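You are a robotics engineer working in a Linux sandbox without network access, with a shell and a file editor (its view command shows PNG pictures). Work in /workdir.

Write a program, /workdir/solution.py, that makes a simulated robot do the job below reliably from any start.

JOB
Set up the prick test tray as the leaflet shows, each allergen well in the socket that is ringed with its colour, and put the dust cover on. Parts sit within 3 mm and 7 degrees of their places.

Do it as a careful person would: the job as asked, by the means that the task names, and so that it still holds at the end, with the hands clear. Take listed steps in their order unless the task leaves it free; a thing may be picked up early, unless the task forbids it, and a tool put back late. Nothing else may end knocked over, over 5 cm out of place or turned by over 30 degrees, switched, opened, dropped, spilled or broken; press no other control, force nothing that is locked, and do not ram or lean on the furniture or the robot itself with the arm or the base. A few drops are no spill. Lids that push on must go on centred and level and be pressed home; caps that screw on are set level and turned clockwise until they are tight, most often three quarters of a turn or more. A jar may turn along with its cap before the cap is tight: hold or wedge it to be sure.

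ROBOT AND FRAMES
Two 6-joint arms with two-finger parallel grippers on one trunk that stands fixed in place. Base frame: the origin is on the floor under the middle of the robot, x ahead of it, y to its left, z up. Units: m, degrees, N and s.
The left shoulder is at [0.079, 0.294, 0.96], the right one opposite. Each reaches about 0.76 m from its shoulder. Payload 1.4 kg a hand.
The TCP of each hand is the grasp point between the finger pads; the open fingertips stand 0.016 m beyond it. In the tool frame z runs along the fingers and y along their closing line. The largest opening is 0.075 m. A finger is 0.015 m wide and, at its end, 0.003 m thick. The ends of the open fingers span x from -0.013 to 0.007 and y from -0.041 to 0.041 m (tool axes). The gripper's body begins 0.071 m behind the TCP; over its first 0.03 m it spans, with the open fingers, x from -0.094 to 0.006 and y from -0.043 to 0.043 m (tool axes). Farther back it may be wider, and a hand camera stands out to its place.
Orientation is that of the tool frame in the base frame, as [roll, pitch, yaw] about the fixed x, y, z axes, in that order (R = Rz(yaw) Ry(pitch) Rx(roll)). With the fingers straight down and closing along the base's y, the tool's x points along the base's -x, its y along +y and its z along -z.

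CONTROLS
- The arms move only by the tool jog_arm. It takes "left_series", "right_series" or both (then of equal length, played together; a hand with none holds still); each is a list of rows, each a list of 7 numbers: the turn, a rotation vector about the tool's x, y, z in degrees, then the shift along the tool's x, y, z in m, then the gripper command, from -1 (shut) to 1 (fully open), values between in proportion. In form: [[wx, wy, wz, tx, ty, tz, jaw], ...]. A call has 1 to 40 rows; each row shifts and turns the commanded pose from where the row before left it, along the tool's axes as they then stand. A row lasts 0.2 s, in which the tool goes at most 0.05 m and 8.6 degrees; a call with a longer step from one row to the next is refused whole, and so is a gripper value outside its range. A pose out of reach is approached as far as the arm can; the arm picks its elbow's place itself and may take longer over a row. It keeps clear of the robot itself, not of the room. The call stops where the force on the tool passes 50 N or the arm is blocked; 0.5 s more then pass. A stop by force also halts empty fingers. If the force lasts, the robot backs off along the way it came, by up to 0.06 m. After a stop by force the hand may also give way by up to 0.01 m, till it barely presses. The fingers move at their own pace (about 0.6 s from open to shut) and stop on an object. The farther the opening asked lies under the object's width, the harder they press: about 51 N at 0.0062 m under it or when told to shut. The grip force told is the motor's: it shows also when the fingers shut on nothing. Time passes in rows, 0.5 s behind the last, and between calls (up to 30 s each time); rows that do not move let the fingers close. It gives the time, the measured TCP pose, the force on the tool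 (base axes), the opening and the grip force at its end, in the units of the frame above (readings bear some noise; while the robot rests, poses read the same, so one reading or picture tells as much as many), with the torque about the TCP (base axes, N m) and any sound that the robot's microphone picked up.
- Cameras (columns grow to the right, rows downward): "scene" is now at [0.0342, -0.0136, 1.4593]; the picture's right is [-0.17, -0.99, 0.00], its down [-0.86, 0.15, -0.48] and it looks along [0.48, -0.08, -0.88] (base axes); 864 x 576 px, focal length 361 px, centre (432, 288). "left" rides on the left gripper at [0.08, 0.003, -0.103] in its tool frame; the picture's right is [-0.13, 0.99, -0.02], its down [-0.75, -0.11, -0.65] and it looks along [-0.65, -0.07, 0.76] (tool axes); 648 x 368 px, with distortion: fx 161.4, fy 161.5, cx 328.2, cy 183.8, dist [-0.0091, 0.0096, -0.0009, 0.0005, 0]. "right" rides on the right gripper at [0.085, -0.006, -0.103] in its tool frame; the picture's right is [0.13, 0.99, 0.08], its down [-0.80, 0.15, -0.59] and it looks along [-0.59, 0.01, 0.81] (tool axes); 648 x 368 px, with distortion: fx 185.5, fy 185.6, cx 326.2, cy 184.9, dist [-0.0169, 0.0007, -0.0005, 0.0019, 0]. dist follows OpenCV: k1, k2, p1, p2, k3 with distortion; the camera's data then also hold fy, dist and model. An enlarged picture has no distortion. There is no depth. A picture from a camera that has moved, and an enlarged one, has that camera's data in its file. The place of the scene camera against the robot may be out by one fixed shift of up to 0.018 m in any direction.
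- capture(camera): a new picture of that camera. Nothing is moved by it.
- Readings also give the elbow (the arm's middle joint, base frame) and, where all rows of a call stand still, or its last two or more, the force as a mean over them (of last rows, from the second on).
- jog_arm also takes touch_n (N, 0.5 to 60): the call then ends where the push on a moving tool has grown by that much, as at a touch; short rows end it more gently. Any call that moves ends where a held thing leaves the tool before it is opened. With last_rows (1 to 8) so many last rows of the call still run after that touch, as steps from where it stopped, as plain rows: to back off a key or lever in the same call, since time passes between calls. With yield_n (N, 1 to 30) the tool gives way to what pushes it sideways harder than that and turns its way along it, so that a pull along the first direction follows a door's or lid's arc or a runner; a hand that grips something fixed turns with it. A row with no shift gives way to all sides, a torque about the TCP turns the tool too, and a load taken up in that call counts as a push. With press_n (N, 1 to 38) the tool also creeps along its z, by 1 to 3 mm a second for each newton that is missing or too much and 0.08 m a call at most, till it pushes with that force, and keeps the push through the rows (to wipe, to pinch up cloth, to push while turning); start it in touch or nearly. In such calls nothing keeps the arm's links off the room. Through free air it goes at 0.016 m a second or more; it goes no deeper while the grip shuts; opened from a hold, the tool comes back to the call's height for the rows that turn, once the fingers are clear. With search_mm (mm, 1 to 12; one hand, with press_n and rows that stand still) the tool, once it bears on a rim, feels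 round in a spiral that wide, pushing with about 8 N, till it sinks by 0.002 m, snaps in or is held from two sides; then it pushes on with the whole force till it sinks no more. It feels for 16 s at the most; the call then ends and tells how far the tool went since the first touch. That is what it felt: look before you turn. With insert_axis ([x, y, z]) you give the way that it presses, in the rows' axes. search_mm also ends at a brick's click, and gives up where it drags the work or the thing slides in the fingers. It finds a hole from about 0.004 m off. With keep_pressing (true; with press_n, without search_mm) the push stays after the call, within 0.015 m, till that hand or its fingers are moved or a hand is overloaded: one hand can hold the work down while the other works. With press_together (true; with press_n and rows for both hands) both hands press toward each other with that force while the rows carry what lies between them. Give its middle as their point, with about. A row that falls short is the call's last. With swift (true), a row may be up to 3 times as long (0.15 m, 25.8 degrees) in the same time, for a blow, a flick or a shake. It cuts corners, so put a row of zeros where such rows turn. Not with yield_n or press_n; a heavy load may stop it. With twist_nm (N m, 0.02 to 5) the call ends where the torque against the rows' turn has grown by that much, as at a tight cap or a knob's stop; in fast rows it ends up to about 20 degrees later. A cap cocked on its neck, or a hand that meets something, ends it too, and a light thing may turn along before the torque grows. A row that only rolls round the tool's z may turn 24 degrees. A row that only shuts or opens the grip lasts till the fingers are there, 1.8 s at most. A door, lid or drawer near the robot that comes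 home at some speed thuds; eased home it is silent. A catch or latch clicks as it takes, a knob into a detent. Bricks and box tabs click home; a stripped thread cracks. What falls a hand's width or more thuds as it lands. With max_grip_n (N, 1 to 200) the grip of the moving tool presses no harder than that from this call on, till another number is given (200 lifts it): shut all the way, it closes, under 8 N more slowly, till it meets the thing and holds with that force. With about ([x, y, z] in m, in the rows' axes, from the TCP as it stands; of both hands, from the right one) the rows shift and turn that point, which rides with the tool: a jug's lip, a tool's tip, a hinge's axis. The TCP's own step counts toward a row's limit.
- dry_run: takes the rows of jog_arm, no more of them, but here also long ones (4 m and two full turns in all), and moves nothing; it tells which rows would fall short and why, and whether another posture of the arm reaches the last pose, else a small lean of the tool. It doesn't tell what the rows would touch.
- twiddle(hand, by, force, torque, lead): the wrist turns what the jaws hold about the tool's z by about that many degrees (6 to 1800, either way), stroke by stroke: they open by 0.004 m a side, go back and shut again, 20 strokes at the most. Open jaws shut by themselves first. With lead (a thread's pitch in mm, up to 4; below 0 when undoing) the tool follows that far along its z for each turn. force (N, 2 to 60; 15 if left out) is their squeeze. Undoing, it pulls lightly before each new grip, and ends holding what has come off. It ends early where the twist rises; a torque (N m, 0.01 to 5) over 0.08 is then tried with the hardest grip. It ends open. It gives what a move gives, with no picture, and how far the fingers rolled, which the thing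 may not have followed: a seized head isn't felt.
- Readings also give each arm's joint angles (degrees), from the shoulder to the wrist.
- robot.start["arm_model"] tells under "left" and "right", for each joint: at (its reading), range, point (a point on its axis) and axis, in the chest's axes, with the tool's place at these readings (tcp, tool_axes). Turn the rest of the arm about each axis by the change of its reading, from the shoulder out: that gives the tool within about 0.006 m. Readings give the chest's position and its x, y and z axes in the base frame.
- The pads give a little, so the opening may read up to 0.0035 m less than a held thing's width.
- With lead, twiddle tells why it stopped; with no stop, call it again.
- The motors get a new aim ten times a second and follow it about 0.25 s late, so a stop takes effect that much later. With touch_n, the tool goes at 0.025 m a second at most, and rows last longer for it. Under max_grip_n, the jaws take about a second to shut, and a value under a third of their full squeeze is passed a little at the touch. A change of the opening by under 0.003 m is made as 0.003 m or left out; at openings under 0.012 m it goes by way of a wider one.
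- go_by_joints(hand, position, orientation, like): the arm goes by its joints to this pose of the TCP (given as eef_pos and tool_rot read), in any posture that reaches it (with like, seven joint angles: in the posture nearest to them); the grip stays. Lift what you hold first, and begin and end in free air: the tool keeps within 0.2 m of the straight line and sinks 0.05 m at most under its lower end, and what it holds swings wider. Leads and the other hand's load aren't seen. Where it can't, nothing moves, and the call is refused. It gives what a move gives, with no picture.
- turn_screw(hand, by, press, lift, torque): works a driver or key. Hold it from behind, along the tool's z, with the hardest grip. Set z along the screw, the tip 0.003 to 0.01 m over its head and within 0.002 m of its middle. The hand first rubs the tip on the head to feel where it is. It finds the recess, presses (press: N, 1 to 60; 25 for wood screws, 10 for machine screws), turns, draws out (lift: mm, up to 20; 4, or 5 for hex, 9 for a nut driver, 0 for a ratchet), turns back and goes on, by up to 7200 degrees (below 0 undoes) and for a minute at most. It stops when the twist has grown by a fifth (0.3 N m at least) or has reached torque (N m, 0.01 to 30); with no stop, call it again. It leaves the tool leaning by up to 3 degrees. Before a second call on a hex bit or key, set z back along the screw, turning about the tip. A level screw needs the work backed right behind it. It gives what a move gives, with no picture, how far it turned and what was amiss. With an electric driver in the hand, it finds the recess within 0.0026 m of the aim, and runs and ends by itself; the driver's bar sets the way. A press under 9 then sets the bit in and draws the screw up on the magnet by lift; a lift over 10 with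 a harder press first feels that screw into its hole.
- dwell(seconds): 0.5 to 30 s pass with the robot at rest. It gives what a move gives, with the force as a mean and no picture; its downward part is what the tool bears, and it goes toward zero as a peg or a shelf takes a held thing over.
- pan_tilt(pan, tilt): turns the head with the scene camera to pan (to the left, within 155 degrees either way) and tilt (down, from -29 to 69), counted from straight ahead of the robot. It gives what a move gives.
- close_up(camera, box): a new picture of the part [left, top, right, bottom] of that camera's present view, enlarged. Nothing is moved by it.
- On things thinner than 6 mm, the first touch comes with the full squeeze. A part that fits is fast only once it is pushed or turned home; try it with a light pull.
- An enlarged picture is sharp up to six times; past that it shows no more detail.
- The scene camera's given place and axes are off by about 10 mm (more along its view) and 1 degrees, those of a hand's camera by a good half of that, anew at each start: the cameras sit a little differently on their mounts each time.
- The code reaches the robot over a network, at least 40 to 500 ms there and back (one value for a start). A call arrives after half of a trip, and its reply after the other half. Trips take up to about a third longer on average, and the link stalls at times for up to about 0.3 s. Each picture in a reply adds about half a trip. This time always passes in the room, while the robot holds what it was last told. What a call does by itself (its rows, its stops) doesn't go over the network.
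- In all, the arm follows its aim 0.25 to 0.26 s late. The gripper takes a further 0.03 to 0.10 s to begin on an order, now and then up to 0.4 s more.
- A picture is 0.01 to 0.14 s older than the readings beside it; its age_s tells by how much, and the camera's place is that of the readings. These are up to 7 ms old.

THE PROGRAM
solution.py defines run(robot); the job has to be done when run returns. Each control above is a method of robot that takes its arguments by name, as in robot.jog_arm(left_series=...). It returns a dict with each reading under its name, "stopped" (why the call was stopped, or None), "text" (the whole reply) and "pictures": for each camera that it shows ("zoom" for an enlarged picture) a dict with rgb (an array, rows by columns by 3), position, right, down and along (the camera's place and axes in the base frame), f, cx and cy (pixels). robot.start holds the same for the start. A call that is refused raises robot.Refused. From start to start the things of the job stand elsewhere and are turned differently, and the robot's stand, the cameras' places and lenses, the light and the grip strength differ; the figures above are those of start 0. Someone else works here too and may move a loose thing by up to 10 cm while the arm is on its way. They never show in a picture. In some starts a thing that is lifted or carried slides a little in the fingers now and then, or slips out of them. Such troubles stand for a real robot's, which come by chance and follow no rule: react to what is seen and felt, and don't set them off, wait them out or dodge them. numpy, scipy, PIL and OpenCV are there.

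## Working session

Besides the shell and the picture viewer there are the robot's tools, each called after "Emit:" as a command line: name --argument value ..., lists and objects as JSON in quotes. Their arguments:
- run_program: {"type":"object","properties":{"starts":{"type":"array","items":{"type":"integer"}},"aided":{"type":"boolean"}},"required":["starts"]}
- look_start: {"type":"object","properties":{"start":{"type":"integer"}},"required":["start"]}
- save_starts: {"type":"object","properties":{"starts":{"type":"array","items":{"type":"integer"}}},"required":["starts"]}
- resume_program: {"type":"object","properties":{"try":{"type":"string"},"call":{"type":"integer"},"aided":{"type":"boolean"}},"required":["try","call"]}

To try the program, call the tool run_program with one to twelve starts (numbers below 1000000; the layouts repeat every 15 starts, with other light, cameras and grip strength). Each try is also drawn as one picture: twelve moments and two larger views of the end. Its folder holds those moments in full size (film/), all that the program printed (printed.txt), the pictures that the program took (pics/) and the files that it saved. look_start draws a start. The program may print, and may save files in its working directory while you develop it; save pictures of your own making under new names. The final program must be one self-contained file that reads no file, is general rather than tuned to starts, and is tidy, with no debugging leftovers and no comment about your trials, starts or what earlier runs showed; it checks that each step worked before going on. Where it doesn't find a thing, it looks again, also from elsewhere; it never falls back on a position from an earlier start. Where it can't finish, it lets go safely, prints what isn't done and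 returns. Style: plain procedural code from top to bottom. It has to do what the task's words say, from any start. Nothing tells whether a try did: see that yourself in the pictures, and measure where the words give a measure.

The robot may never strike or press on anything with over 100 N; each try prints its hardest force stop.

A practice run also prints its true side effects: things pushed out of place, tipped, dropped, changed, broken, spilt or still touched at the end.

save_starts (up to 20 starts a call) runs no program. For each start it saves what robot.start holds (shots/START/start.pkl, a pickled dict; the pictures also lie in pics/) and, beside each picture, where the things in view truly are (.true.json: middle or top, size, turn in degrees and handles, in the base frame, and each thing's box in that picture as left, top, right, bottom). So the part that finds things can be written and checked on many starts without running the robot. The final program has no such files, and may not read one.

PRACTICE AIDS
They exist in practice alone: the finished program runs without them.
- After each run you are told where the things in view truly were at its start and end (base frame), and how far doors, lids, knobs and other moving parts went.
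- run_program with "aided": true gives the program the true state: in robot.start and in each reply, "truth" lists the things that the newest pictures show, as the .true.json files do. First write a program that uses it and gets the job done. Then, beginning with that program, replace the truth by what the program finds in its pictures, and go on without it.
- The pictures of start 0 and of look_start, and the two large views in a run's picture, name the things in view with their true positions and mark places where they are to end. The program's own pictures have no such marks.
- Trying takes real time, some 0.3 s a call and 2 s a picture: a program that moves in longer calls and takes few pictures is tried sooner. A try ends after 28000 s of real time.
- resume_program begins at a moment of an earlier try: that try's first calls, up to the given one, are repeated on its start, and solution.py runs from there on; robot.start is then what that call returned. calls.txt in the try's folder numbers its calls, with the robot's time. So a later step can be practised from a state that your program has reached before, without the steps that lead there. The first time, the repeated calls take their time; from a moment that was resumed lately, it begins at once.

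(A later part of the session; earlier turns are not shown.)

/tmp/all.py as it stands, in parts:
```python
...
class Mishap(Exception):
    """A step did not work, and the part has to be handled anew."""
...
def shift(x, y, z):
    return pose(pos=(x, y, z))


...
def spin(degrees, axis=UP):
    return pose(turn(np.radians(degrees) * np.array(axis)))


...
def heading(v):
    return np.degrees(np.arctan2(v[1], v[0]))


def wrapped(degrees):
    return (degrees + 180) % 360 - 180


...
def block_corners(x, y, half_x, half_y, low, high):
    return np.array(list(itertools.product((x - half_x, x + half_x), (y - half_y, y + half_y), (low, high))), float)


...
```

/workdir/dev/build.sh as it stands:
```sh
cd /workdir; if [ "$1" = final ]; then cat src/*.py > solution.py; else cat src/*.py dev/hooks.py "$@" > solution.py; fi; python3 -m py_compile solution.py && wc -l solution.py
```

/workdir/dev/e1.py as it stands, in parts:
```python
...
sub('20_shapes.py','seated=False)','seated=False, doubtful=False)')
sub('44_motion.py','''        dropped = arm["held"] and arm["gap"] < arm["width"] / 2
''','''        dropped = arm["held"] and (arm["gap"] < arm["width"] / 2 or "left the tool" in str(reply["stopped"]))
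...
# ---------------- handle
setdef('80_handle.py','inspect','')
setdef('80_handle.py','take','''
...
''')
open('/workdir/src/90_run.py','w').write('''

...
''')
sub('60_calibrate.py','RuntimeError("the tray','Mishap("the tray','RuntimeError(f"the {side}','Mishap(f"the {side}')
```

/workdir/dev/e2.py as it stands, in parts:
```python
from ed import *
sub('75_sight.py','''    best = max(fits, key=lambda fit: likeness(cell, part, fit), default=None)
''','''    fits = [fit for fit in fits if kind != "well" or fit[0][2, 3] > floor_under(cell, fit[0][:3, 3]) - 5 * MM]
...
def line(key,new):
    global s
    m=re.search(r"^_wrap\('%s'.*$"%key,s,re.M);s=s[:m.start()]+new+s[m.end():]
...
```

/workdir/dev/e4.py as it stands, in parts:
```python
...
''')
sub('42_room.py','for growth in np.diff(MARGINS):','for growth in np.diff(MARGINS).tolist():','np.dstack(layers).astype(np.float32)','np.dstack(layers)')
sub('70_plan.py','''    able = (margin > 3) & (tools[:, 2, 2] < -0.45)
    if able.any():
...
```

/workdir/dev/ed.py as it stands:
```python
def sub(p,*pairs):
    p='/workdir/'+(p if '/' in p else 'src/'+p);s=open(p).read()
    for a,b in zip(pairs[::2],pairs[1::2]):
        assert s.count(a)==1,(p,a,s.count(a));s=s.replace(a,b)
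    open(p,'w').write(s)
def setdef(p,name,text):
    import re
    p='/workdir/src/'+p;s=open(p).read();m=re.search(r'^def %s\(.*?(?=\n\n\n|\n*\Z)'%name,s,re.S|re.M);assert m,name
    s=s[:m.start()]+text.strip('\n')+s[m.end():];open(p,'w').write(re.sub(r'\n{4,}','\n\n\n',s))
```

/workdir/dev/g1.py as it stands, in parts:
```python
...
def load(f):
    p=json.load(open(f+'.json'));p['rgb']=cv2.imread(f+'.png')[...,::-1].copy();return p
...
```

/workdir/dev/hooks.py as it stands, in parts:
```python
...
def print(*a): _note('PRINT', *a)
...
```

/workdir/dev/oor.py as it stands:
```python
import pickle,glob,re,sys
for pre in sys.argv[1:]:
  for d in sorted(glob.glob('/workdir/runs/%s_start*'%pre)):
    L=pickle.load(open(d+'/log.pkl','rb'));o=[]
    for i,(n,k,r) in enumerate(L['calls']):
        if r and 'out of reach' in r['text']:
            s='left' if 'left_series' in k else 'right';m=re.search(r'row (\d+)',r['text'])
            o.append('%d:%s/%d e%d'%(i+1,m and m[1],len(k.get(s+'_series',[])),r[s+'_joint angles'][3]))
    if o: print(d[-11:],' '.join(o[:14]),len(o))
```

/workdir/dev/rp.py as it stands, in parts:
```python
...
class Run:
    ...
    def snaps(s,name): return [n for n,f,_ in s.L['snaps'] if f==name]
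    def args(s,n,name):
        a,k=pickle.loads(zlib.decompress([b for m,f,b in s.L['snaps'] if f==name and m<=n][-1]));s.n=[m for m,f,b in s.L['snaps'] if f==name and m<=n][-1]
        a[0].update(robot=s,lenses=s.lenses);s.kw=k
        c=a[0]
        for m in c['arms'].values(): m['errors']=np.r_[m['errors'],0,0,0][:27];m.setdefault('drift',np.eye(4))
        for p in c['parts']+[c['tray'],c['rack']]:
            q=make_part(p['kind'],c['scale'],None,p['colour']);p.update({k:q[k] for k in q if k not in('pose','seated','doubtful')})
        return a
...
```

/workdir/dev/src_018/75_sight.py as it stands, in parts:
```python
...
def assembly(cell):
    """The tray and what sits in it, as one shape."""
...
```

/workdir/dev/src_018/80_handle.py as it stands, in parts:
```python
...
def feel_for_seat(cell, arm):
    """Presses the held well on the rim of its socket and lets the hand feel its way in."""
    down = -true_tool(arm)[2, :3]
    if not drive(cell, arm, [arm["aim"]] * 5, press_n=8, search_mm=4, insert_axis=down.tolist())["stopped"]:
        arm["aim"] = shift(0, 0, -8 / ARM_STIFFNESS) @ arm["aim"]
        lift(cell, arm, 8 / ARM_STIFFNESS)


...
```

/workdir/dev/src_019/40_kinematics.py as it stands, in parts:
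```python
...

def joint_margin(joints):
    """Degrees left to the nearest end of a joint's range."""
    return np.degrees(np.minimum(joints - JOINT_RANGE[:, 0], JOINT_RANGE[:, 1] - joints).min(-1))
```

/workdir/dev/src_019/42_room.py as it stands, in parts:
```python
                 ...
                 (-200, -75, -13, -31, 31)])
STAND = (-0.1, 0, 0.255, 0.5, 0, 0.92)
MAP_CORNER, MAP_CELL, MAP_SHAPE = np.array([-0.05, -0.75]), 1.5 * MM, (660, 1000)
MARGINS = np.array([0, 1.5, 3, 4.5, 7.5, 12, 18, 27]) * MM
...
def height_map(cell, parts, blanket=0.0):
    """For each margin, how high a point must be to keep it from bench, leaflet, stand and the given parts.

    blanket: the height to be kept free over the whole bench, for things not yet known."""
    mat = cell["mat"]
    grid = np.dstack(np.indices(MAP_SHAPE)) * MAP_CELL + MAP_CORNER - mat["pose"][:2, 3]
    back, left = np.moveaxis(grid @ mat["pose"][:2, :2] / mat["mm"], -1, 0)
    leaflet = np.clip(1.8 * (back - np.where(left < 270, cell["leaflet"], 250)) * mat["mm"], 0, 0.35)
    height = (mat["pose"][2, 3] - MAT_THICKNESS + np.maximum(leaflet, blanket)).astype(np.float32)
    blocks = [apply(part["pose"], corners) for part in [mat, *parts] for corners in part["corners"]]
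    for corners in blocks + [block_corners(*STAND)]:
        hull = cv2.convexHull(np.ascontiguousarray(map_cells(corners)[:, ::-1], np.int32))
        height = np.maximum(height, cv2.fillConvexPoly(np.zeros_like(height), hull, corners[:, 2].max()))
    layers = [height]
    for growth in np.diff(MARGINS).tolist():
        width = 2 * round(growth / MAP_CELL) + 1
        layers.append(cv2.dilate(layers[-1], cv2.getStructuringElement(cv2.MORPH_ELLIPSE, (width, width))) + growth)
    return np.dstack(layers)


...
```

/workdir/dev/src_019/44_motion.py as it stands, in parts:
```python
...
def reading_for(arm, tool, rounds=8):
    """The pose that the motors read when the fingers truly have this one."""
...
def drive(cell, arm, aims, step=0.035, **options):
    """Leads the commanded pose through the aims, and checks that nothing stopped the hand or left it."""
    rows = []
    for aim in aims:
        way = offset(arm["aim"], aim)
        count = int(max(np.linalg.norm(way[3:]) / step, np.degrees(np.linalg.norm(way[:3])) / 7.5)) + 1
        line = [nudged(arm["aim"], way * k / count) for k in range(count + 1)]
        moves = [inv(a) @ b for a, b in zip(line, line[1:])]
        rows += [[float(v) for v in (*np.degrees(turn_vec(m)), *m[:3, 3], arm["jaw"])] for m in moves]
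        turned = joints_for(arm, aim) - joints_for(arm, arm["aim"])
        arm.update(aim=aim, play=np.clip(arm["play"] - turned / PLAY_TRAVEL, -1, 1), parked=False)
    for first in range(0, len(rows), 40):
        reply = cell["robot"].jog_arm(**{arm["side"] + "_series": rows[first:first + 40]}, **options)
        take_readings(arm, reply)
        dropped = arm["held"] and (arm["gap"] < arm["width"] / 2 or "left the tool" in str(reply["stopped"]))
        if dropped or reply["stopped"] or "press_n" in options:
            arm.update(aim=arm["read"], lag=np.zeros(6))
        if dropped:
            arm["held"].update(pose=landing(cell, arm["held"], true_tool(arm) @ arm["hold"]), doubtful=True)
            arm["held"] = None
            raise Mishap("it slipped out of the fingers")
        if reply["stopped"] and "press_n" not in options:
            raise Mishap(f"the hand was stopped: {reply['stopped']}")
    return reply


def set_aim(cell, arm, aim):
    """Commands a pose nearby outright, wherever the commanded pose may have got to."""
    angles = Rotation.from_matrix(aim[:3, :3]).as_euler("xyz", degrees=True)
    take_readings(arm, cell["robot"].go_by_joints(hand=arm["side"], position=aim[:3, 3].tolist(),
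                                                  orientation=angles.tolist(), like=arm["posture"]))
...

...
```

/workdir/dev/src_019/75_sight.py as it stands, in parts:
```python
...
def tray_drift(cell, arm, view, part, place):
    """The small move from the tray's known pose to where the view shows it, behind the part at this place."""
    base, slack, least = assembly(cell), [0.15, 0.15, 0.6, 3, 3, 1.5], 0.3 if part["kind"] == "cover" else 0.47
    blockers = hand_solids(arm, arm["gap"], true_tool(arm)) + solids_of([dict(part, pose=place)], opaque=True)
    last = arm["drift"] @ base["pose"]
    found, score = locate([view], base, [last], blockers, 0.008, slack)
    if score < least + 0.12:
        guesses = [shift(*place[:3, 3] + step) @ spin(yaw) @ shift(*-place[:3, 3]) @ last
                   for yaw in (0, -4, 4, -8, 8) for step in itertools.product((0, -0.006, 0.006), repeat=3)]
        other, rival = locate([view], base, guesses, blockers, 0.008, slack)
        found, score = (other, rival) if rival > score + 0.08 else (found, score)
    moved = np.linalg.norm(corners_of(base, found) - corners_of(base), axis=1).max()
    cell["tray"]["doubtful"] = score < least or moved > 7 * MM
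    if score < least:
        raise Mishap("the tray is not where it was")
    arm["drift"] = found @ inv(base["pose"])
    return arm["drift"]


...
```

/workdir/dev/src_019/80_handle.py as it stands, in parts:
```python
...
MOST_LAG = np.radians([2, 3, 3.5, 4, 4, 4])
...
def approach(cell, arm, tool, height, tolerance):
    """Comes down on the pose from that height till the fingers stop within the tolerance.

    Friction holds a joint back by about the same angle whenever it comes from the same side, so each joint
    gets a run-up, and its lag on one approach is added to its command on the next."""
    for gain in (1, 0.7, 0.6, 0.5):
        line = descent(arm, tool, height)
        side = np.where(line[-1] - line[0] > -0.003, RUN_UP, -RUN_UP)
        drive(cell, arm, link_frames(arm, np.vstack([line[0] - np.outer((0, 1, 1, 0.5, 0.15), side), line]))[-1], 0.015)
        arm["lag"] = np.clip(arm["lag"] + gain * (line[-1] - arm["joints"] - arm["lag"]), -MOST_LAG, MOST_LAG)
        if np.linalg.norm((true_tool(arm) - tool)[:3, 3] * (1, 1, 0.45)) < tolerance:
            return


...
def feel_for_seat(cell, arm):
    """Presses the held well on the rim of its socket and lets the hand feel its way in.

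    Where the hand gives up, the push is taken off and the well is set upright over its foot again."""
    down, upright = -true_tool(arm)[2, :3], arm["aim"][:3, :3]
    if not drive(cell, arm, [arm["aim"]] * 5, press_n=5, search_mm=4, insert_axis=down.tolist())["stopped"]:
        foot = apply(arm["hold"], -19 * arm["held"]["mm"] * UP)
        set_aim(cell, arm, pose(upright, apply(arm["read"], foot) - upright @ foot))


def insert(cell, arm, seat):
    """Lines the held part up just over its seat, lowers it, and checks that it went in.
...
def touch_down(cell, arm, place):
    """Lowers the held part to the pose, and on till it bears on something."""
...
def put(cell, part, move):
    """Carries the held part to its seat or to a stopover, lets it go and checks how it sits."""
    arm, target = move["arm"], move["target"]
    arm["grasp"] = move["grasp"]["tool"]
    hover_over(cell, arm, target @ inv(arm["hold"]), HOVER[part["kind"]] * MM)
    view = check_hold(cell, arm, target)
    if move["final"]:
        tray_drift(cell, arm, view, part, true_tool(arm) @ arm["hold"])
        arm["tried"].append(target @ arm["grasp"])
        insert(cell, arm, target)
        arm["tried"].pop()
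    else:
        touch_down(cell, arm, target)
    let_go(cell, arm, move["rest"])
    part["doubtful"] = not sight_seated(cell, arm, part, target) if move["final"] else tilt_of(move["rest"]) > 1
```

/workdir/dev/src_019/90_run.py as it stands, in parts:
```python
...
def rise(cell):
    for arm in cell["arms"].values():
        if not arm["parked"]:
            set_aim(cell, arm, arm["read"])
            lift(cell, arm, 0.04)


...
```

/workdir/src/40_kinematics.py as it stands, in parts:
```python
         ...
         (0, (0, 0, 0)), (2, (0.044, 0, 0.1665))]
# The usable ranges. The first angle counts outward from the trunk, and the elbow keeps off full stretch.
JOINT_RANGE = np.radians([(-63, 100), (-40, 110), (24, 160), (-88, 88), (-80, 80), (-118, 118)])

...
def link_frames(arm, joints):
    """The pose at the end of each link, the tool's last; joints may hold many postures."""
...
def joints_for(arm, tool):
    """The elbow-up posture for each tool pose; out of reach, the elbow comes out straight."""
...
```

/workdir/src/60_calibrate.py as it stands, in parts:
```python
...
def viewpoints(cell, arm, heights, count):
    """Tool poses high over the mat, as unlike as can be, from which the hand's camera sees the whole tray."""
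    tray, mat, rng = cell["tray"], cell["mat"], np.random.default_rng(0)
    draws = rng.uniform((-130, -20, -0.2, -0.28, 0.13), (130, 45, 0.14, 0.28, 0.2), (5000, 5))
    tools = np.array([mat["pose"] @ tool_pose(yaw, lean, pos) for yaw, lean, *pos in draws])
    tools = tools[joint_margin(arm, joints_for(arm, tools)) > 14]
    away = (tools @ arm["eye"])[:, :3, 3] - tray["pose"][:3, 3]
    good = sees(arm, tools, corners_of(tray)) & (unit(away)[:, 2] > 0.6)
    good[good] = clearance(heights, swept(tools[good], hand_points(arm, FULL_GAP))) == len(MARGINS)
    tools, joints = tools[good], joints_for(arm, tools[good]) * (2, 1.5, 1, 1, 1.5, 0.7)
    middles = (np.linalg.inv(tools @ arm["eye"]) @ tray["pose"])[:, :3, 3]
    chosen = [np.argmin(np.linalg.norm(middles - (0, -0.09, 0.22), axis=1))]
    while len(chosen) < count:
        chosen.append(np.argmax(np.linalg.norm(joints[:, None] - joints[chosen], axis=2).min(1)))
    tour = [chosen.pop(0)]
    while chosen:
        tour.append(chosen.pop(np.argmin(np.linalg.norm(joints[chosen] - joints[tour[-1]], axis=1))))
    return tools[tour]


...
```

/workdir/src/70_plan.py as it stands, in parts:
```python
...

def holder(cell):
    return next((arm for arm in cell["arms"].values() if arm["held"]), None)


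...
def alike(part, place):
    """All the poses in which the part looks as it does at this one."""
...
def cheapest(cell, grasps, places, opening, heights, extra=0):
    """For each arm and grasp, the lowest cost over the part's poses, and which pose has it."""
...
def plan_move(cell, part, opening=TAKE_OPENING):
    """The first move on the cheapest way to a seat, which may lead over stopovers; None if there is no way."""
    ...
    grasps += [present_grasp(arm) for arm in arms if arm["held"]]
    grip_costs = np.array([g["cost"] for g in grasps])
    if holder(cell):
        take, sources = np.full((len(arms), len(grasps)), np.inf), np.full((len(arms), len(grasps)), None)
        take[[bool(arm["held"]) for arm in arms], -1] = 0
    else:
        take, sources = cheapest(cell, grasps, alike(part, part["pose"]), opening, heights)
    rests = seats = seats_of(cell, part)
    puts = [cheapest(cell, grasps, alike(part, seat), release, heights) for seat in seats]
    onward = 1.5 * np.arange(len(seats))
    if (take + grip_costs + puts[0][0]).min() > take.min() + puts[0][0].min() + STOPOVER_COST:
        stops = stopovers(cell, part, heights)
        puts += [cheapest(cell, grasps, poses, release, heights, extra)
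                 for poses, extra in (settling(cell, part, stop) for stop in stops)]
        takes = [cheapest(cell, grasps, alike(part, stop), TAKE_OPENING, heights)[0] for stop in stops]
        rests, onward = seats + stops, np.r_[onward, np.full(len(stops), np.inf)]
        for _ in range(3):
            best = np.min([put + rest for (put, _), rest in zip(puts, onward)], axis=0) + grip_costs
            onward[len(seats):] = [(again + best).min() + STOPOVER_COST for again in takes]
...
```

```bash
cd /workdir/dev; sed -n 52,80p ../src/42_room.py; python3 - <<'E'
from ed import *
sub('42_room.py',"[block_corners(*STAND)]","[block_corners(*STAND) + (STAND_BERTH, 0, 0)]","STAND = (-0.1, 0, 0.255, 0.5, 0, 0.92)\n","STAND, STAND_BERTH = (-0.1, 0, 0.255, 0.5, 0, 0.92), 0.017\n")
sub('40_kinematics.py',
"# The usable ranges. The first angle counts outward from the trunk, and the elbow keeps off full stretch.\nJOINT_RANGE = np.radians([(-63, 100), (-40, 110), (24, 160),","JOINT_RANGE = np.radians([(-100, 100), (-40, 110), (22, 160),")
setdef('40_kinematics.py','joint_margin','''
def joint_margin(joints):
    """Degrees left to the nearest end of a joint's usable range."""
    return np.degrees(np.minimum(joints - JOINT_RANGE[:, 0], JOINT_RANGE[:, 1] - joints).min(-1))
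''')
sub('70_plan.py',"joint_margin(arm, ","joint_margin(")
sub('60_calibrate.py',"joint_margin(arm, ","joint_margin(")
sub('44_motion.py','''        if dropped or reply["stopped"] or "press_n" in options:
''','''        stopped = "out of reach" if "out of reach" in reply["text"] else reply["stopped"]
        if dropped or stopped or "press_n" in options:
''','''        if reply["stopped"] and "press_n" not in options:
            raise Mishap(f"the hand was stopped: {reply['stopped']}")''','''        if stopped and "press_n" not in options:
            raise Mishap(f"the hand was stopped: {stopped}")''')
sub('80_handle.py',"press_n=5","press_n=8",
'''        arm["lag"] = np.clip(arm["lag"] + gain * (line[-1] - arm["joints"] - arm["lag"]), -MOST_LAG, MOST_LAG)
''','''        lag = arm["lag"] + gain * (line[-1] - arm["joints"] - arm["lag"])
        arm["lag"] = lag / max(np.abs(lag / MOST_LAG).max(), 1)
''',
'''    arm["grasp"] = move["grasp"]["tool"]
''','''    arm["grasp"] = move["grasp"]["tool"]
    arm["tried"].append(target @ arm["grasp"])
''','''        arm["tried"].append(target @ arm["grasp"])
        insert(cell, arm, target)
        arm["tried"].pop()
    else:
        touch_down(cell, arm, target)
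''','''        insert(cell, arm, target)
    else:
        touch_down(cell, arm, target)
    arm["tried"].pop()
''')
sub('90_run.py','set_aim(cell, arm, arm["read"])','set_aim(cell, arm, shift(0, 0, 0.008) @ arm["read"])')
sub('75_sight.py','''    base, slack, least = assembly(cell), [0.15, 0.15, 0.6, 3, 3, 1.5], 0.3 if part["kind"] == "cover" else 0.47
''','''    base, (least, swing) = assembly(cell), (0.3, 0.15) if part["kind"] == "cover" else (0.47, 0.6)
''','[last], blockers, 0.008, slack)','[last], blockers, 0.008, [0.15, 0.15, swing, 3, 3, 1.5])',
'base, guesses, blockers, 0.008, slack)','base, guesses, blockers, 0.008, [0.15, 0.15, 0.6, 3, 3, 1.5])')
E
```

```text
    grid = np.dstack(np.indices(MAP_SHAPE)) * MAP_CELL + MAP_CORNER - mat["pose"][:2, 3]
    back, left = np.moveaxis(grid @ mat["pose"][:2, :2] / mat["mm"], -1, 0)
    leaflet = np.clip(1.8 * (back - np.where(left < 270, cell["leaflet"], 250)) * mat["mm"], 0, 0.35)
    height = (mat["pose"][2, 3] - MAT_THICKNESS + np.maximum(leaflet, blanket)).astype(np.float32)
    blocks = [apply(part["pose"], corners) for part in [mat, *parts] for corners in part["corners"]]
    for corners in blocks + [block_corners(*STAND)]:
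        hull = cv2.convexHull(np.ascontiguousarray(map_cells(corners)[:, ::-1], np.int32))
        height = np.maximum(height, cv2.fillConvexPoly(np.zeros_like(height), hull, corners[:, 2].max()))
    layers = [height]
    for growth in np.diff(MARGINS).tolist():
        width = 2 * round(growth / MAP_CELL) + 1
        layers.append(cv2.dilate(layers[-1], cv2.getStructuringElement(cv2.MORPH_ELLIPSE, (width, width))) + growth)
    return np.dstack(layers)


def swept(poses, pts):
    """The points as they lie at each of the poses."""
    return pts @ np.swapaxes(poses[..., :3, :3], -1, -2) + poses[..., None, :3, 3]


def lacking_height(heights, pts):
    """For each set of points and each margin, how far the set would have to rise to keep that margin."""
    cells = map_cells(pts)
    return (heights[cells[..., 0], cells[..., 1]] - pts[..., 2:].astype(np.float32)).max(-2)


def clearance(heights, pts):
    """How many of the margins each set of points keeps; none where it touches something."""
    return (lacking_height(heights, pts) < 0).sum(-1)
```

```bash
cd /workdir/dev; python3 - <<'E'
from ed import *
open('/workdir/src/40_kinematics.py','a').write('''

def within_reach(arm, tools):
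    """The poses, each drawn toward the shoulder as far as it takes to keep the elbow off full stretch."""
    joints = joints_for(arm, np.array(tools))
    bend = np.maximum(JOINT_RANGE[2, 0] - joints[:, 2], 0)
    return link_frames(arm, joints + np.outer(bend, (0, -0.5, 1, -0.5, 0, 0)))[-1]
''')
sub('44_motion.py',"    for aim in aims:\n","    for aim in within_reach(arm, aims):\n")
sub('70_plan.py','''    puts = [cheapest(cell, grasps, alike(part, seat), release, heights) for seat in seats]
''','''    puts = [cheapest(cell, grasps, alike(part, seat), release, heights) for seat in seats]
    puts = [(costs + [flat_view_cost(g) for g in grasps], places) for costs, places in puts]
''','''def holder(cell):''','''def flat_view_cost(grasp):
    """What it costs that the hand's camera sees a seat from low down, where it can hardly tell near from far."""
    return 80 * max(-grasp["tool"][2, 0] - 0.5, 0) ** 2


def holder(cell):''')
E
cat > pl.py <<'E'
from rp import *
def tp(T):
    psi=heading(T[:3,1])-90;f=spin(psi)[:3,0];return '%d/%d'%(wrapped(psi),round(np.degrees(np.arctan2(T[:3,2]@f,-T[2,2]))))
for d in sys.argv[1:]:
    R=Run(d);o=[]
    for n in R.snaps('plan_move'):
        a=R.args(n,'plan_move')
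        for m in a[0]['arms'].values(): m['tried']=[]
        m=plan_move(*a);p=a[1]
        if m is None: o.append('%s NOPLAN'%(p['colour'] or p['kind']));continue
        e=[round(np.degrees(joints_for(m['arm'],reading_for(m['arm'],shift(0,0,.04)@t@m['grasp']['tool']))[2])) for t in(m['source'],m['target']) if t is not None]
        t=tp(m['target']@m['grasp']['tool'])
        if p['kind']=='cover' or min(e)<42 or int(t.split('/')[1])>30 or not m['final']: o.append('%s %s%s e%d'%((p['colour'] if p['kind']=='well' else p['kind'])[:4],t,'' if m['final'] else 'S',min(e)))
    print(d[-7:],'; '.join(o))
E
sh build.sh; python3 pl.py 019_start{0,1,2,6,8,9,10,12} 018_start{3,4,5,7,11,13,14}
```

```text
1831 solution.py
_start0 blac -120/0S e79; whit -48/57S e68; purp -71/40 e54; appl 98/40 e48; appl 98/40 e48; cove 8/30 e66
_start1 brow 45/24S e43; brow 45/16S e45; brow -60/53S e99; blac 0/20S e68; purp 48/50S e53; appl -91/40 e47; appl 88/40 e46; appl -91/40 e56; appl 88/40 e54; cove -1/30 e44
_start2 cove -2/30 e67
_start6 red 0/6S e75; red 120/-39S e45; gree -72/57S e38; gree 45/-6S e82; gree 44/-5S e106; gree 120/-39S e72; blac -84/40 e48; pink 23/40 e55; appl -94/40 e47; cove -4/40 e64
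_start8 cove 15/40 e47
_start9 red 72/40 e58; brow -48/40S e55; whit -72/40 e57; yell 47/40 e55; appl 91/40 e48; appl 91/40 e48; appl 91/40 e50; cove 1/30 e66; cover NOPLAN; cover NOPLAN; cove 1/40 e63; cove 89/51S e82
start10 oran -96/53S e141; blue NOPLAN; yell 47/49S e93; yell 47/49S e95; purp -108/-20S e126; cove 6/20 e74
start12 cove -1/40 e59
_start3 cove -5/30 e57
_start4 blac -72/40 e57; whit -135/-16S e116; whit -48/53S e104; cove 7/30 e69
_start5 gree 45/4S e55; gree 24/53S e119; gree 24/53S e107; oran 45/4S e87; oran -108/53S e118; cove 3/20 e73
_start7 oran 72/40 e62; cove -8/10 e76
start11 red -60/40 e50; gree 12/50S e49; oran 12/10S e96; whit -72/40 e59; blue 0/40 e57; blue 0/40 e57; yell -12/40 e55; pink 0/30S e66; purp 45/0S e76; purp -144/-45S e100; appl 77/40 e51; cove -12/30 e63
start13 blue 45/0S e94; blue -120/53S e110; blue -120/53S e110; cove 0/20 e92
start14 whit 60/-39S e115; whit -84/53S e111; appl 101/40 e50; cove 11/30 e62
```

```bash
cd /workdir/dev; grep -n "== blue\|== yellow" ../runs/019_start10/log.txt | cut -c1-100; grep -m1 survey ../runs/019_start10/log.txt | cut -c1-420; awk '$1>=530 && $1<=548' ../runs/019_start9/log.txt | cut -c1-140 | head -14
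```

```text
119: 195 == blue left -60/-20>-131/-20 w19 c0.8  0.11 t=443
137: 218 == yellow right 35/40>48/40 w19 c0.8  0.10 t=497
148: 233 == yellow right held>23/49 w19 c0.0  0.07 t=539
200: 285 == yellow right held>0/49 w19 c0.0  7.09 t=715
  56 survey 20.78 [('red', '[510.  14. 771.]t0'), ('brow', '[440. 214. 771.]t0'), ('gree', '[490. 188. 771.]t0'), ('oran', '[267. 266. 754.]t90'), ('blac', '[386. 127. 771.]t0'), ('whit', '[286. 179. 771.]t0'), ('blue', '[198.   7. 763.]t0'), ('yell', '[382. 223. 771.]t0'), ('pink', '[451. 146. 771.]t0'), ('purp', '[222. 217. 771.]t0'), ('plat', '[306. -30. 771.]t0'), ('appl', '[ 459. -167.  778.]t0'), ('appl', '[ 32
 530   lift [-9.1 -5.3 42.5  0.1 -0.7 -0.1] gap 42.20
 531 SOUND right hand out of reach, approached as far as the arm can: row 1 (row 1: the arm can't take that pose from this posture; short by
 538 follow rack=0.88 [ 0.1  0.1 -0. ]
 538 follow tray=0.60 [ 0.  -1.4 -0.1]
 538 == cover NOPLAN 0.24 t=1118
 538 == SETDOWN right held>90/30 w42 c0.0 stopover t15 0.51
 540   approach x1 [ 2.  -4.7 -8.8 -1.6  0.5 -0.1] F [ 0.6  1.3 -1.6]
 541   hold cove=0.82 dhold [-0.4  0.   0.1  0.1 -0.3 -0. ]
 542   lower [ 0.7 -0.7  7.   0.4 -0.8 -0.1] F [ 0.3  0.2 -1.5]
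 544   lift [ 3.   3.4 49.8  1.2 -1.3  0. ] gap 63.20
 546   approach x1 [-0.9 -0.2  5.4  0.3  0.3  0.2] F [0.5 0.9 0. ]
 547   INSPECT cove=0.86 [  0.4   2.1 -12.6 -14.1  -0.9   0.7] right [457.8  99.4 749.8] t0 
 547 == cover right 91/50>1/50 w42 c1.3  0.05 t=1140
```

```bash
cd /workdir/dev; python3 - <<'E'
from ed import *
sub('42_room.py',"[block_corners(*STAND) + (STAND_BERTH, 0, 0)]","[block_corners(*STAND), block_corners(*STAND_BERTH)]","STAND, STAND_BERTH = (-0.1, 0, 0.255, 0.5, 0, 0.92), 0.017\n","# The robot's stand, and the room round its foot that the arms refuse to enter.\nSTAND, STAND_BERTH = (-0.1, 0, 0.255, 0.5, 0, 0.92), (-0.1, 0, 0.268, 0.5, 0, 0.87)\n")
E
sh build.sh; python3 pl.py 019_start10 019_start6 018_start5; python3 - <<'E'
import glob,json,numpy as np
for d in sorted(glob.glob('/workdir/shots/*'),key=lambda d:int(d.split('/')[-1]))[:15]:
    f=glob.glob(d+'/pics/*scene*.true.json') or glob.glob(d+'/*scene*.true.json')
    j=json.load(open(f[0]));j=j if isinstance(j,list) else j.get('things',j)
    w=sorted([x.get('middle') or x.get('centre') for x in j if 'well' in x['name']]);print(d.split('/')[-1],np.round(w[0][:2],3),end=' ')
E
```

```text
1832 solution.py
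start10 oran -96/53S e141; yell 47/49S e93; yell 47/49S e95; cove 6/20 e74
_start6 red 0/6S e75; red 132/-39S e45; gree -72/57S e38; gree 45/-6S e82; gree 44/-5S e106; gree 132/-39S e72; blac -84/40 e48; pink 23/40 e55; appl -94/40 e47; cove -4/40 e64
_start5 gree 45/4S e55; gree 24/53S e119; gree 24/53S e107; oran 45/4S e87; oran -108/53S e118; cove 3/20 e73
0 [0.282 0.036] 1 [0.288 0.212] 2 [0.26  0.299] 3 [ 0.265 -0.08 ] 4 [0.219 0.201] 5 [0.217 0.052] 6 [0.331 0.164] 7 [0.221 0.031] 8 [0.254 0.417] 9 [0.326 0.174] 10 [0.194 0.008] 11 [ 0.283 -0.17 ] 12 [0.271 0.022] 13 [ 0.218 -0.076] 14 [0.239 0.172] 
```

```bash
cd /workdir/dev; python3 - <<'E'
import glob,json,numpy as np
for n in (0,15,30,5,20,35,50,10,25,4,19):
    d='/workdir/shots/%d'%n
    f=glob.glob(d+'/pics/*scene*.true.json') or glob.glob(d+'/*scene*.true.json')
    j=json.load(open(f[0]));j=j if isinstance(j,list) else j.get('things',j)
    w=sorted([x.get('middle') or x.get('centre') for x in j if 'well' in x['name']]);print(n,len(w),np.round(w[0],3),np.round(w[1],3),np.round(w[-1],3))
E
python3 mock.py 018_start3 2>&1 | tail -5 | cut -c1-200
```

```text
0 10 [0.282 0.036 0.754] [ 0.306 -0.134  0.754] [0.594 0.163 0.762]
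15 10 [0.282 0.036 0.754] [ 0.306 -0.134  0.754] [0.594 0.163 0.762]
30 10 [0.282 0.036 0.754] [ 0.306 -0.134  0.754] [0.594 0.163 0.762]
5 10 [0.217 0.052 0.766] [ 0.232 -0.034  0.766] [ 0.576 -0.02   0.758]
20 10 [0.217 0.052 0.766] [ 0.232 -0.034  0.766] [ 0.574 -0.018  0.758]
35 10 [0.217 0.052 0.766] [ 0.232 -0.034  0.766] [ 0.573 -0.019  0.758]
50 10 [0.217 0.052 0.766] [ 0.232 -0.034  0.766] [ 0.573 -0.018  0.758]
10 10 [0.194 0.008 0.761] [0.217 0.218 0.769] [0.506 0.017 0.769]
25 10 [0.194 0.008 0.761] [0.217 0.218 0.769] [0.506 0.017 0.769]
4 10 [0.219 0.201 0.753] [0.24  0.256 0.761] [0.561 0.08  0.769]
19 10 [0.227 0.192 0.753] [0.24  0.256 0.761] [0.561 0.08  0.769]
['plate: the tray is not where it was', 'The tray is set up and covered.'] calls 408 real 44 cpu 47 MB 263
 56 == red left -12/-10>84/-10 w18 c0.3 0.08 t=103 | 73 == brown left -23/30>36/30 w18 c0.3 0.08 t=0 | 90 == green right 60/30>84/30 w18 c0.3 0.09 t=0 | 109 == orange left 0/30>0/30 w18 c0.3 0.08 t=0 
```

Emit:
run_program --starts '[24,18,36,27,40,45,22,29]'

```text
start 24: the program ran to its end; ended at 932 s after 486 calls; force stops 0; side effects: none; picture: runs/021_start24/film.png
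truly, at the start (base frame, m): allergen well middle [0.539, 0.08, 0.765], turned -172.0 degrees; allergen well middle [0.654, 0.157, 0.765], turned -44.0 degrees; allergen well middle [0.326, 0.174, 0.757], turned 53.0 degrees; allergen well middle [0.347, 0.13, 0.765], turned -90.0 degrees; allergen well middle [0.428, 0.04, 0.765], turned 116.0 degrees; allergen well middle [0.613, 0.029, 0.765], turned 26.0 degrees; allergen well middle [0.424, 0.101, 0.765], turned -16.0 degrees; allergen well middle [0.586, 0.048, 0.765], turned 156.0 degrees; allergen well middle [0.352, -0.06, 0.765], turned -79.0 degrees; allergen well middle [0.395, 0.149, 0.765], turned 34.0 degrees; guide plate middle [0.416, -0.124, 0.772], turned -79.0 degrees; twin applicator middle [0.441, -0.257, 0.774], turned -179.0 degrees; twin applicator middle [0.475, -0.256, 0.774], turned -179.0 degrees; twin applicator middle [0.51, -0.255, 0.774], turned -179.0 degrees; twin applicator middle [0.545, -0.255, 0.774], turned -179.0 degrees; twin applicator middle [0.58, -0.254, 0.774], turned -179.0 degrees
truly, at the end (base frame, m): allergen well middle [0.583, -0.034, 0.771], turned -138.0 degrees; allergen well middle [0.584, -0.069, 0.771], turned -153.0 degrees; allergen well middle [0.584, -0.104, 0.771], turned -34.0 degrees; allergen well middle [0.585, -0.139, 0.771], turned -65.0 degrees; allergen well middle [0.586, -0.173, 0.771], turned 127.0 degrees; allergen well middle [0.545, -0.035, 0.771], turned 0.0 degrees; allergen well middle [0.545, -0.07, 0.771], turned -26.0 degrees; allergen well middle [0.546, -0.104, 0.771], turned 155.0 degrees; allergen well middle [0.546, -0.14, 0.771], turned -46.0 degrees; allergen well middle [0.548, -0.174, 0.771], turned 71.0 degrees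; guide plate middle [0.565, -0.104, 0.789], turned -89.0 degrees; twin applicator middle [0.565, -0.14, 0.792], turned -88.0 degrees; twin applicator middle [0.564, -0.104, 0.792], turned -88.0 degrees; twin applicator middle [0.564, -0.033, 0.792], turned 92.0 degrees; twin applicator middle [0.565, -0.069, 0.792], turned -88.0 degrees; twin applicator middle [0.565, -0.173, 0.792], turned -92.0 degrees
['cover: it slid in the fingers', 'The tray is set up and covered.'] calls 486 real 1114 cpu 67 MB 248

start 18: the program ran to its end; ended at 1136 s after 509 calls; force stops 0; side effects: none; picture: runs/021_start18/film.png
truly, at the start (base frame, m): allergen well middle [0.312, 0.325, 0.748], turned -96.0 degrees; allergen well middle [0.579, 0.049, 0.756], turned -89.0 degrees; allergen well middle [0.281, 0.185, 0.748], turned -68.0 degrees; allergen well middle [0.55, 0.206, 0.756], turned 2.0 degrees; allergen well middle [0.265, -0.08, 0.748], turned -37.0 degrees; allergen well middle [0.289, 0.282, 0.748], turned 68.0 degrees; allergen well middle [0.281, 0.121, 0.748], turned -118.0 degrees; allergen well middle [0.304, 0.097, 0.756], turned 153.0 degrees; allergen well middle [0.331, 0.186, 0.756], turned 43.0 degrees; allergen well middle [0.369, 0.208, 0.756], turned 115.0 degrees; guide plate middle [0.366, 0.039, 0.762], turned 70.0 degrees; twin applicator middle [0.364, -0.115, 0.765], turned 175.0 degrees; twin applicator middle [0.397, -0.119, 0.765], turned 175.0 degrees; twin applicator middle [0.431, -0.122, 0.765], turned 175.0 degrees; twin applicator middle [0.464, -0.125, 0.765], turned 175.0 degrees; twin applicator middle [0.498, -0.128, 0.765], turned 173.0 degrees
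truly, at the end (base frame, m): allergen well middle [0.527, 0.083, 0.761], turned 3.0 degrees; allergen well middle [0.52, 0.016, 0.761], turned -43.0 degrees; allergen well middle [0.517, -0.018, 0.761], turned -8.0 degrees; allergen well middle [0.513, -0.052, 0.761], turned -73.0 degrees; allergen well middle [0.489, 0.087, 0.761], turned -73.0 degrees; allergen well middle [0.486, 0.053, 0.761], turned 159.0 degrees; allergen well middle [0.483, 0.019, 0.761], turned 154.0 degrees; allergen well middle [0.479, -0.014, 0.761], turned 56.0 degrees; allergen well middle [0.476, -0.048, 0.761], turned 127.0 degrees; guide plate middle [0.501, 0.017, 0.779], turned 84.0 degrees; twin applicator middle [0.508, 0.084, 0.781], turned 84.0 degrees; twin applicator middle [0.504, 0.053, 0.781], turned 85.0 degrees; twin applicator middle [0.498, -0.016, 0.781], turned -96.0 degrees; twin applicator middle [0.502, 0.019, 0.781], turned -95.0 degrees; twin applicator middle [0.494, -0.05, 0.781], turned -97.0 degrees; dust cover middle [0.502, 0.018, 0.791], turned 84.0 degrees
['The tray is set up and covered.'] calls 509 real 1438 cpu 63 MB 259

start 36: the program ran to its end; ended at 1274 s after 531 calls; force stops 0; side effects: none; picture: runs/021_start36/film.png
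truly, at the start (base frame, m): allergen well middle [0.402, 0.167, 0.76], turned 8.0 degrees; allergen well middle [0.554, 0.154, 0.76], turned 51.0 degrees; allergen well middle [0.614, 0.303, 0.744], turned 174.0 degrees; allergen well middle [0.466, 0.269, 0.76], turned 119.0 degrees; allergen well middle [0.473, 0.305, 0.752], turned -13.0 degrees; allergen well middle [0.331, 0.164, 0.76], turned 0.0 degrees; allergen well middle [0.546, 0.311, 0.752], turned 44.0 degrees; allergen well middle [0.554, 0.246, 0.76], turned 70.0 degrees; allergen well middle [0.61, 0.019, 0.76], turned -128.0 degrees; allergen well middle [0.494, 0.151, 0.76], turned -120.0 degrees; guide plate middle [0.389, 0.045, 0.766], turned 91.0 degrees; twin applicator middle [0.388, -0.115, 0.769], turned 176.0 degrees; twin applicator middle [0.422, -0.117, 0.769], turned 176.0 degrees; twin applicator middle [0.455, -0.12, 0.769], turned 176.0 degrees; twin applicator middle [0.489, -0.122, 0.769], turned 176.0 degrees; twin applicator middle [0.522, -0.125, 0.769], turned 176.0 degrees
truly, at the end (base frame, m): allergen well middle [0.545, 0.085, 0.765], turned 25.0 degrees; allergen well middle [0.543, 0.052, 0.765], turned -59.0 degrees; allergen well middle [0.539, -0.015, 0.765], turned 47.0 degrees; allergen well middle [0.536, -0.048, 0.765], turned 120.0 degrees; allergen well middle [0.508, 0.088, 0.765], turned 25.0 degrees; allergen well middle [0.506, 0.055, 0.765], turned 83.0 degrees; allergen well middle [0.503, 0.022, 0.765], turned 82.0 degrees; allergen well middle [0.501, -0.012, 0.765], turned -72.0 degrees; allergen well middle [0.499, -0.045, 0.765], turned -109.0 degrees; guide plate middle [0.522, 0.02, 0.783], turned 86.0 degrees; twin applicator middle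 [0.528, 0.087, 0.785], turned 85.0 degrees; twin applicator middle [0.526, 0.054, 0.785], turned 85.0 degrees; twin applicator middle [0.515, -0.047, 0.785], turned -94.0 degrees; twin applicator middle [0.523, 0.021, 0.785], turned -93.0 degrees; twin applicator middle [0.522, -0.013, 0.785], turned -94.0 degrees; dust cover middle [0.522, 0.02, 0.795], turned -94.0 degrees
['brown well: it does not lie as it was seen', 'The tray is set up and covered.'] calls 531 real 1609 cpu 114 MB 256

start 27: the program ran to its end; ended at 1090 s after 456 calls; force stops 0; side effects: none; picture: runs/021_start27/film.png
truly, at the start (base frame, m): allergen well middle [0.536, 0.26, 0.774], turned 28.0 degrees; allergen well middle [0.341, 0.241, 0.774], turned 136.0 degrees; allergen well middle [0.53, 0.209, 0.774], turned -12.0 degrees; allergen well middle [0.281, 0.331, 0.766], turned 50.0 degrees; allergen well middle [0.271, 0.022, 0.766], turned -59.0 degrees; allergen well middle [0.602, 0.196, 0.774], turned 111.0 degrees; allergen well middle [0.578, 0.092, 0.774], turned -70.0 degrees; allergen well middle [0.312, 0.303, 0.774], turned -123.0 degrees; allergen well middle [0.584, 0.276, 0.774], turned -50.0 degrees; allergen well middle [0.285, -0.05, 0.774], turned -165.0 degrees; guide plate middle [0.357, 0.052, 0.781], turned 93.0 degrees; twin applicator middle [0.37, -0.089, 0.783], turned -2.0 degrees; twin applicator middle [0.404, -0.091, 0.783], turned 178.0 degrees; twin applicator middle [0.438, -0.092, 0.783], turned 178.0 degrees; twin applicator middle [0.473, -0.093, 0.783], turned 178.0 degrees; twin applicator middle [0.507, -0.095, 0.783], turned 178.0 degrees
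truly, at the end (base frame, m): allergen well middle [0.525, 0.121, 0.78], turned -128.0 degrees; allergen well middle [0.523, 0.087, 0.78], turned 2.0 degrees; allergen well middle [0.521, 0.053, 0.78], turned -107.0 degrees; allergen well middle [0.52, 0.018, 0.78], turned -131.0 degrees; allergen well middle [0.518, -0.016, 0.78], turned -59.0 degrees; allergen well middle [0.487, 0.123, 0.78], turned 48.0 degrees; allergen well middle [0.485, 0.089, 0.78], turned -25.0 degrees; allergen well middle [0.484, 0.054, 0.78], turned 116.0 degrees; allergen well middle [0.482, 0.02, 0.78], turned -4.0 degrees; allergen well middle [0.48, -0.014, 0.78], turned 173.0 degrees; guide plate middle [0.502, 0.054, 0.798], turned 87.0 degrees; twin applicator middle [0.506, 0.123, 0.8], turned -92.0 degrees; twin applicator middle [0.505, 0.089, 0.8], turned 88.0 degrees; twin applicator middle [0.503, 0.055, 0.8], turned 87.0 degrees; twin applicator middle [0.499, 0.019, 0.8], turned -91.0 degrees; twin applicator middle [0.499, -0.014, 0.8], turned -92.0 degrees
['The tray is set up and covered.'] calls 456 real 1287 cpu 61 MB 248

start 40: the program ran to its end; ended at 1021 s after 503 calls; force stops 0; side effects: none; picture: runs/021_start40/film.png
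truly, at the start (base frame, m): allergen well middle [0.506, 0.017, 0.769], turned 60.0 degrees; allergen well middle [0.435, 0.217, 0.769], turned -93.0 degrees; allergen well middle [0.486, 0.191, 0.769], turned -101.0 degrees; allergen well middle [0.266, 0.269, 0.752], turned 5.0 degrees; allergen well middle [0.382, 0.13, 0.769], turned -49.0 degrees; allergen well middle [0.281, 0.181, 0.769], turned -111.0 degrees; allergen well middle [0.194, 0.008, 0.761], turned -102.0 degrees; allergen well middle [0.377, 0.226, 0.769], turned -37.0 degrees; allergen well middle [0.446, 0.149, 0.769], turned 100.0 degrees; allergen well middle [0.217, 0.218, 0.769], turned 105.0 degrees; guide plate middle [0.303, -0.028, 0.776], turned 97.0 degrees; twin applicator middle [0.317, -0.179, 0.778], turned -174.0 degrees; twin applicator middle [0.352, -0.175, 0.778], turned -174.0 degrees; twin applicator middle [0.387, -0.171, 0.778], turned 3.0 degrees; twin applicator middle [0.421, -0.168, 0.778], turned -174.0 degrees; twin applicator middle [0.456, -0.164, 0.778], turned -174.0 degrees
truly, at the end (base frame, m): allergen well middle [0.44, 0.055, 0.775], turned 1.0 degrees; allergen well middle [0.443, 0.021, 0.775], turned -153.0 degrees; allergen well middle [0.447, -0.014, 0.775], turned 113.0 degrees; allergen well middle [0.451, -0.048, 0.775], turned 71.0 degrees; allergen well middle [0.455, -0.083, 0.775], turned 12.0 degrees; allergen well middle [0.401, 0.051, 0.775], turned 121.0 degrees; allergen well middle [0.405, 0.017, 0.775], turned -3.0 degrees; allergen well middle [0.409, -0.018, 0.775], turned -73.0 degrees; allergen well middle [0.413, -0.052, 0.775], turned 26.0 degrees; allergen well middle [0.416, -0.087, 0.775], turned 57.0 degrees; guide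 plate middle [0.428, -0.015, 0.793], turned 96.0 degrees; twin applicator middle [0.424, 0.018, 0.796], turned -84.0 degrees; twin applicator middle [0.437, -0.085, 0.796], turned -84.0 degrees; twin applicator middle [0.432, -0.05, 0.796], turned 96.0 degrees; twin applicator middle [0.419, 0.053, 0.796], turned -85.0 degrees; twin applicator middle [0.426, -0.016, 0.796], turned -84.0 degrees
['The tray is set up and covered.'] calls 503 real 1585 cpu 109 MB 257

start 45: the program ran to its end; ended at 1028 s after 484 calls; force stops 0; side effects: none; picture: runs/021_start45/film.png
truly, at the start (base frame, m): allergen well middle [0.539, 0.105, 0.762], turned -69.0 degrees; allergen well middle [0.306, -0.134, 0.754], turned -170.0 degrees; allergen well middle [0.282, 0.036, 0.754], turned -37.0 degrees; allergen well middle [0.432, 0.141, 0.762], turned -104.0 degrees; allergen well middle [0.495, 0.148, 0.762], turned 77.0 degrees; allergen well middle [0.562, 0.273, 0.745], turned -171.0 degrees; allergen well middle [0.364, 0.172, 0.762], turned -63.0 degrees; allergen well middle [0.594, 0.163, 0.762], turned -143.0 degrees; allergen well middle [0.439, 0.195, 0.762], turned 36.0 degrees; allergen well middle [0.491, 0.208, 0.762], turned -84.0 degrees; guide plate middle [0.395, -0.052, 0.768], turned -93.0 degrees; twin applicator middle [0.422, -0.202, 0.771], turned -172.0 degrees; twin applicator middle [0.456, -0.197, 0.771], turned -172.0 degrees; twin applicator middle [0.489, -0.192, 0.771], turned -172.0 degrees; twin applicator middle [0.523, -0.188, 0.771], turned -172.0 degrees; twin applicator middle [0.557, -0.183, 0.771], turned -172.0 degrees
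truly, at the end (base frame, m): allergen well middle [0.535, 0.031, 0.767], turned -118.0 degrees; allergen well middle [0.539, -0.003, 0.767], turned 144.0 degrees; allergen well middle [0.545, -0.036, 0.767], turned -38.0 degrees; allergen well middle [0.549, -0.07, 0.767], turned -104.0 degrees; allergen well middle [0.554, -0.104, 0.767], turned -71.0 degrees; allergen well middle [0.498, 0.026, 0.767], turned 88.0 degrees; allergen well middle [0.502, -0.008, 0.767], turned -17.0 degrees; allergen well middle [0.507, -0.042, 0.767], turned 143.0 degrees; allergen well middle [0.511, -0.075, 0.767], turned -35.0 degrees; allergen well middle [0.516, -0.109, 0.767], turned -168.0 degrees; guide plate middle [0.526, -0.039, 0.785], turned -82.0 degrees; twin applicator middle [0.517, 0.029, 0.788], turned 98.0 degrees; twin applicator middle [0.52, -0.004, 0.788], turned -82.0 degrees; twin applicator middle [0.529, -0.072, 0.788], turned -82.0 degrees; twin applicator middle [0.527, -0.038, 0.788], turned -82.0 degrees; twin applicator middle [0.534, -0.106, 0.788], turned -82.0 degrees
['The tray is set up and covered.'] calls 484 real 1315 cpu 86 MB 265

start 22: the program ran to its end; ended at 859 s after 440 calls; force stops 0; side effects: none; picture: runs/021_start22/film.png
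truly, at the start (base frame, m): allergen well middle [0.221, 0.031, 0.773], turned -24.0 degrees; allergen well middle [0.312, 0.105, 0.773], turned 58.0 degrees; allergen well middle [0.506, 0.116, 0.773], turned -90.0 degrees; allergen well middle [0.305, 0.256, 0.766], turned -101.0 degrees; allergen well middle [0.426, 0.06, 0.773], turned 51.0 degrees; allergen well middle [0.28, 0.22, 0.773], turned 147.0 degrees; allergen well middle [0.476, 0.13, 0.773], turned -29.0 degrees; allergen well middle [0.428, 0.109, 0.773], turned 63.0 degrees; allergen well middle [0.549, 0.208, 0.766], turned 156.0 degrees; allergen well middle [0.316, 0.167, 0.773], turned 151.0 degrees; guide plate middle [0.277, -0.042, 0.78], turned 81.0 degrees; twin applicator middle [0.266, -0.188, 0.782], turned 171.0 degrees; twin applicator middle [0.299, -0.193, 0.782], turned 171.0 degrees; twin applicator middle [0.332, -0.199, 0.782], turned 171.0 degrees; twin applicator middle [0.366, -0.204, 0.782], turned 171.0 degrees; twin applicator middle [0.399, -0.209, 0.782], turned 171.0 degrees
truly, at the end (base frame, m): allergen well middle [0.44, 0.0, 0.779], turned 95.0 degrees; allergen well middle [0.435, -0.033, 0.779], turned 72.0 degrees; allergen well middle [0.429, -0.067, 0.779], turned -139.0 degrees; allergen well middle [0.424, -0.1, 0.779], turned -66.0 degrees; allergen well middle [0.419, -0.133, 0.779], turned 64.0 degrees; allergen well middle [0.403, 0.006, 0.779], turned 135.0 degrees; allergen well middle [0.398, -0.027, 0.779], turned 5.0 degrees; allergen well middle [0.393, -0.061, 0.779], turned 50.0 degrees; allergen well middle [0.387, -0.094, 0.779], turned 72.0 degrees; allergen well middle [0.382, -0.128, 0.779], turned 119.0 degrees; guide plate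 middle [0.41, -0.064, 0.797], turned 81.0 degrees; twin applicator middle [0.41, -0.064, 0.799], turned -100.0 degrees; twin applicator middle [0.405, -0.098, 0.799], turned -100.0 degrees; twin applicator middle [0.422, 0.003, 0.799], turned -100.0 degrees; twin applicator middle [0.415, -0.031, 0.799], turned -100.0 degrees; twin applicator middle [0.399, -0.131, 0.799], turned -100.0 degrees
['The tray is set up and covered.'] calls 440 real 1013 cpu 61 MB 251

start 29: the program ran to its end; ended at 1029 s after 471 calls; force stops 0; side effects: none; picture: runs/021_start29/film.png
truly, at the start (base frame, m): allergen well middle [0.547, 0.131, 0.774], turned -11.0 degrees; allergen well middle [0.397, 0.29, 0.774], turned -179.0 degrees; allergen well middle [0.416, 0.233, 0.774], turned 168.0 degrees; allergen well middle [0.291, -0.108, 0.774], turned 20.0 degrees; allergen well middle [0.315, 0.261, 0.774], turned 129.0 degrees; allergen well middle [0.475, 0.192, 0.774], turned 71.0 degrees; allergen well middle [0.239, 0.172, 0.774], turned -81.0 degrees; allergen well middle [0.258, 0.25, 0.774], turned 10.0 degrees; allergen well middle [0.495, 0.259, 0.774], turned 69.0 degrees; allergen well middle [0.438, 0.264, 0.774], turned -19.0 degrees; guide plate middle [0.351, 0.024, 0.781], turned 96.0 degrees; twin applicator middle [0.383, -0.14, 0.783], turned -169.0 degrees; twin applicator middle [0.418, -0.133, 0.783], turned -169.0 degrees; twin applicator middle [0.453, -0.126, 0.783], turned -169.0 degrees; twin applicator middle [0.489, -0.119, 0.783], turned -169.0 degrees; twin applicator middle [0.524, -0.112, 0.783], turned -169.0 degrees
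truly, at the end (base frame, m): allergen well middle [0.489, 0.111, 0.78], turned -106.0 degrees; allergen well middle [0.496, 0.077, 0.78], turned 131.0 degrees; allergen well middle [0.502, 0.041, 0.78], turned 37.0 degrees; allergen well middle [0.51, 0.006, 0.78], turned 78.0 degrees; allergen well middle [0.516, -0.029, 0.78], turned -3.0 degrees; allergen well middle [0.45, 0.104, 0.78], turned 17.0 degrees; allergen well middle [0.456, 0.068, 0.78], turned -117.0 degrees; allergen well middle [0.463, 0.034, 0.78], turned -4.0 degrees; allergen well middle [0.47, -0.001, 0.78], turned 91.0 degrees; allergen well middle [0.477, -0.037, 0.78], turned -103.0 degrees; guide plate middle [0.484, 0.037, 0.799], turned 101.0 degrees; twin applicator middle [0.489, 0.002, 0.801], turned -79.0 degrees; twin applicator middle [0.497, -0.033, 0.801], turned -79.0 degrees; twin applicator middle [0.484, 0.038, 0.801], turned -79.0 degrees; twin applicator middle [0.477, 0.073, 0.801], turned -79.0 degrees; twin applicator middle [0.471, 0.108, 0.801], turned 101.0 degrees
['The tray is set up and covered.'] calls 471 real 1283 cpu 71 MB 277
```

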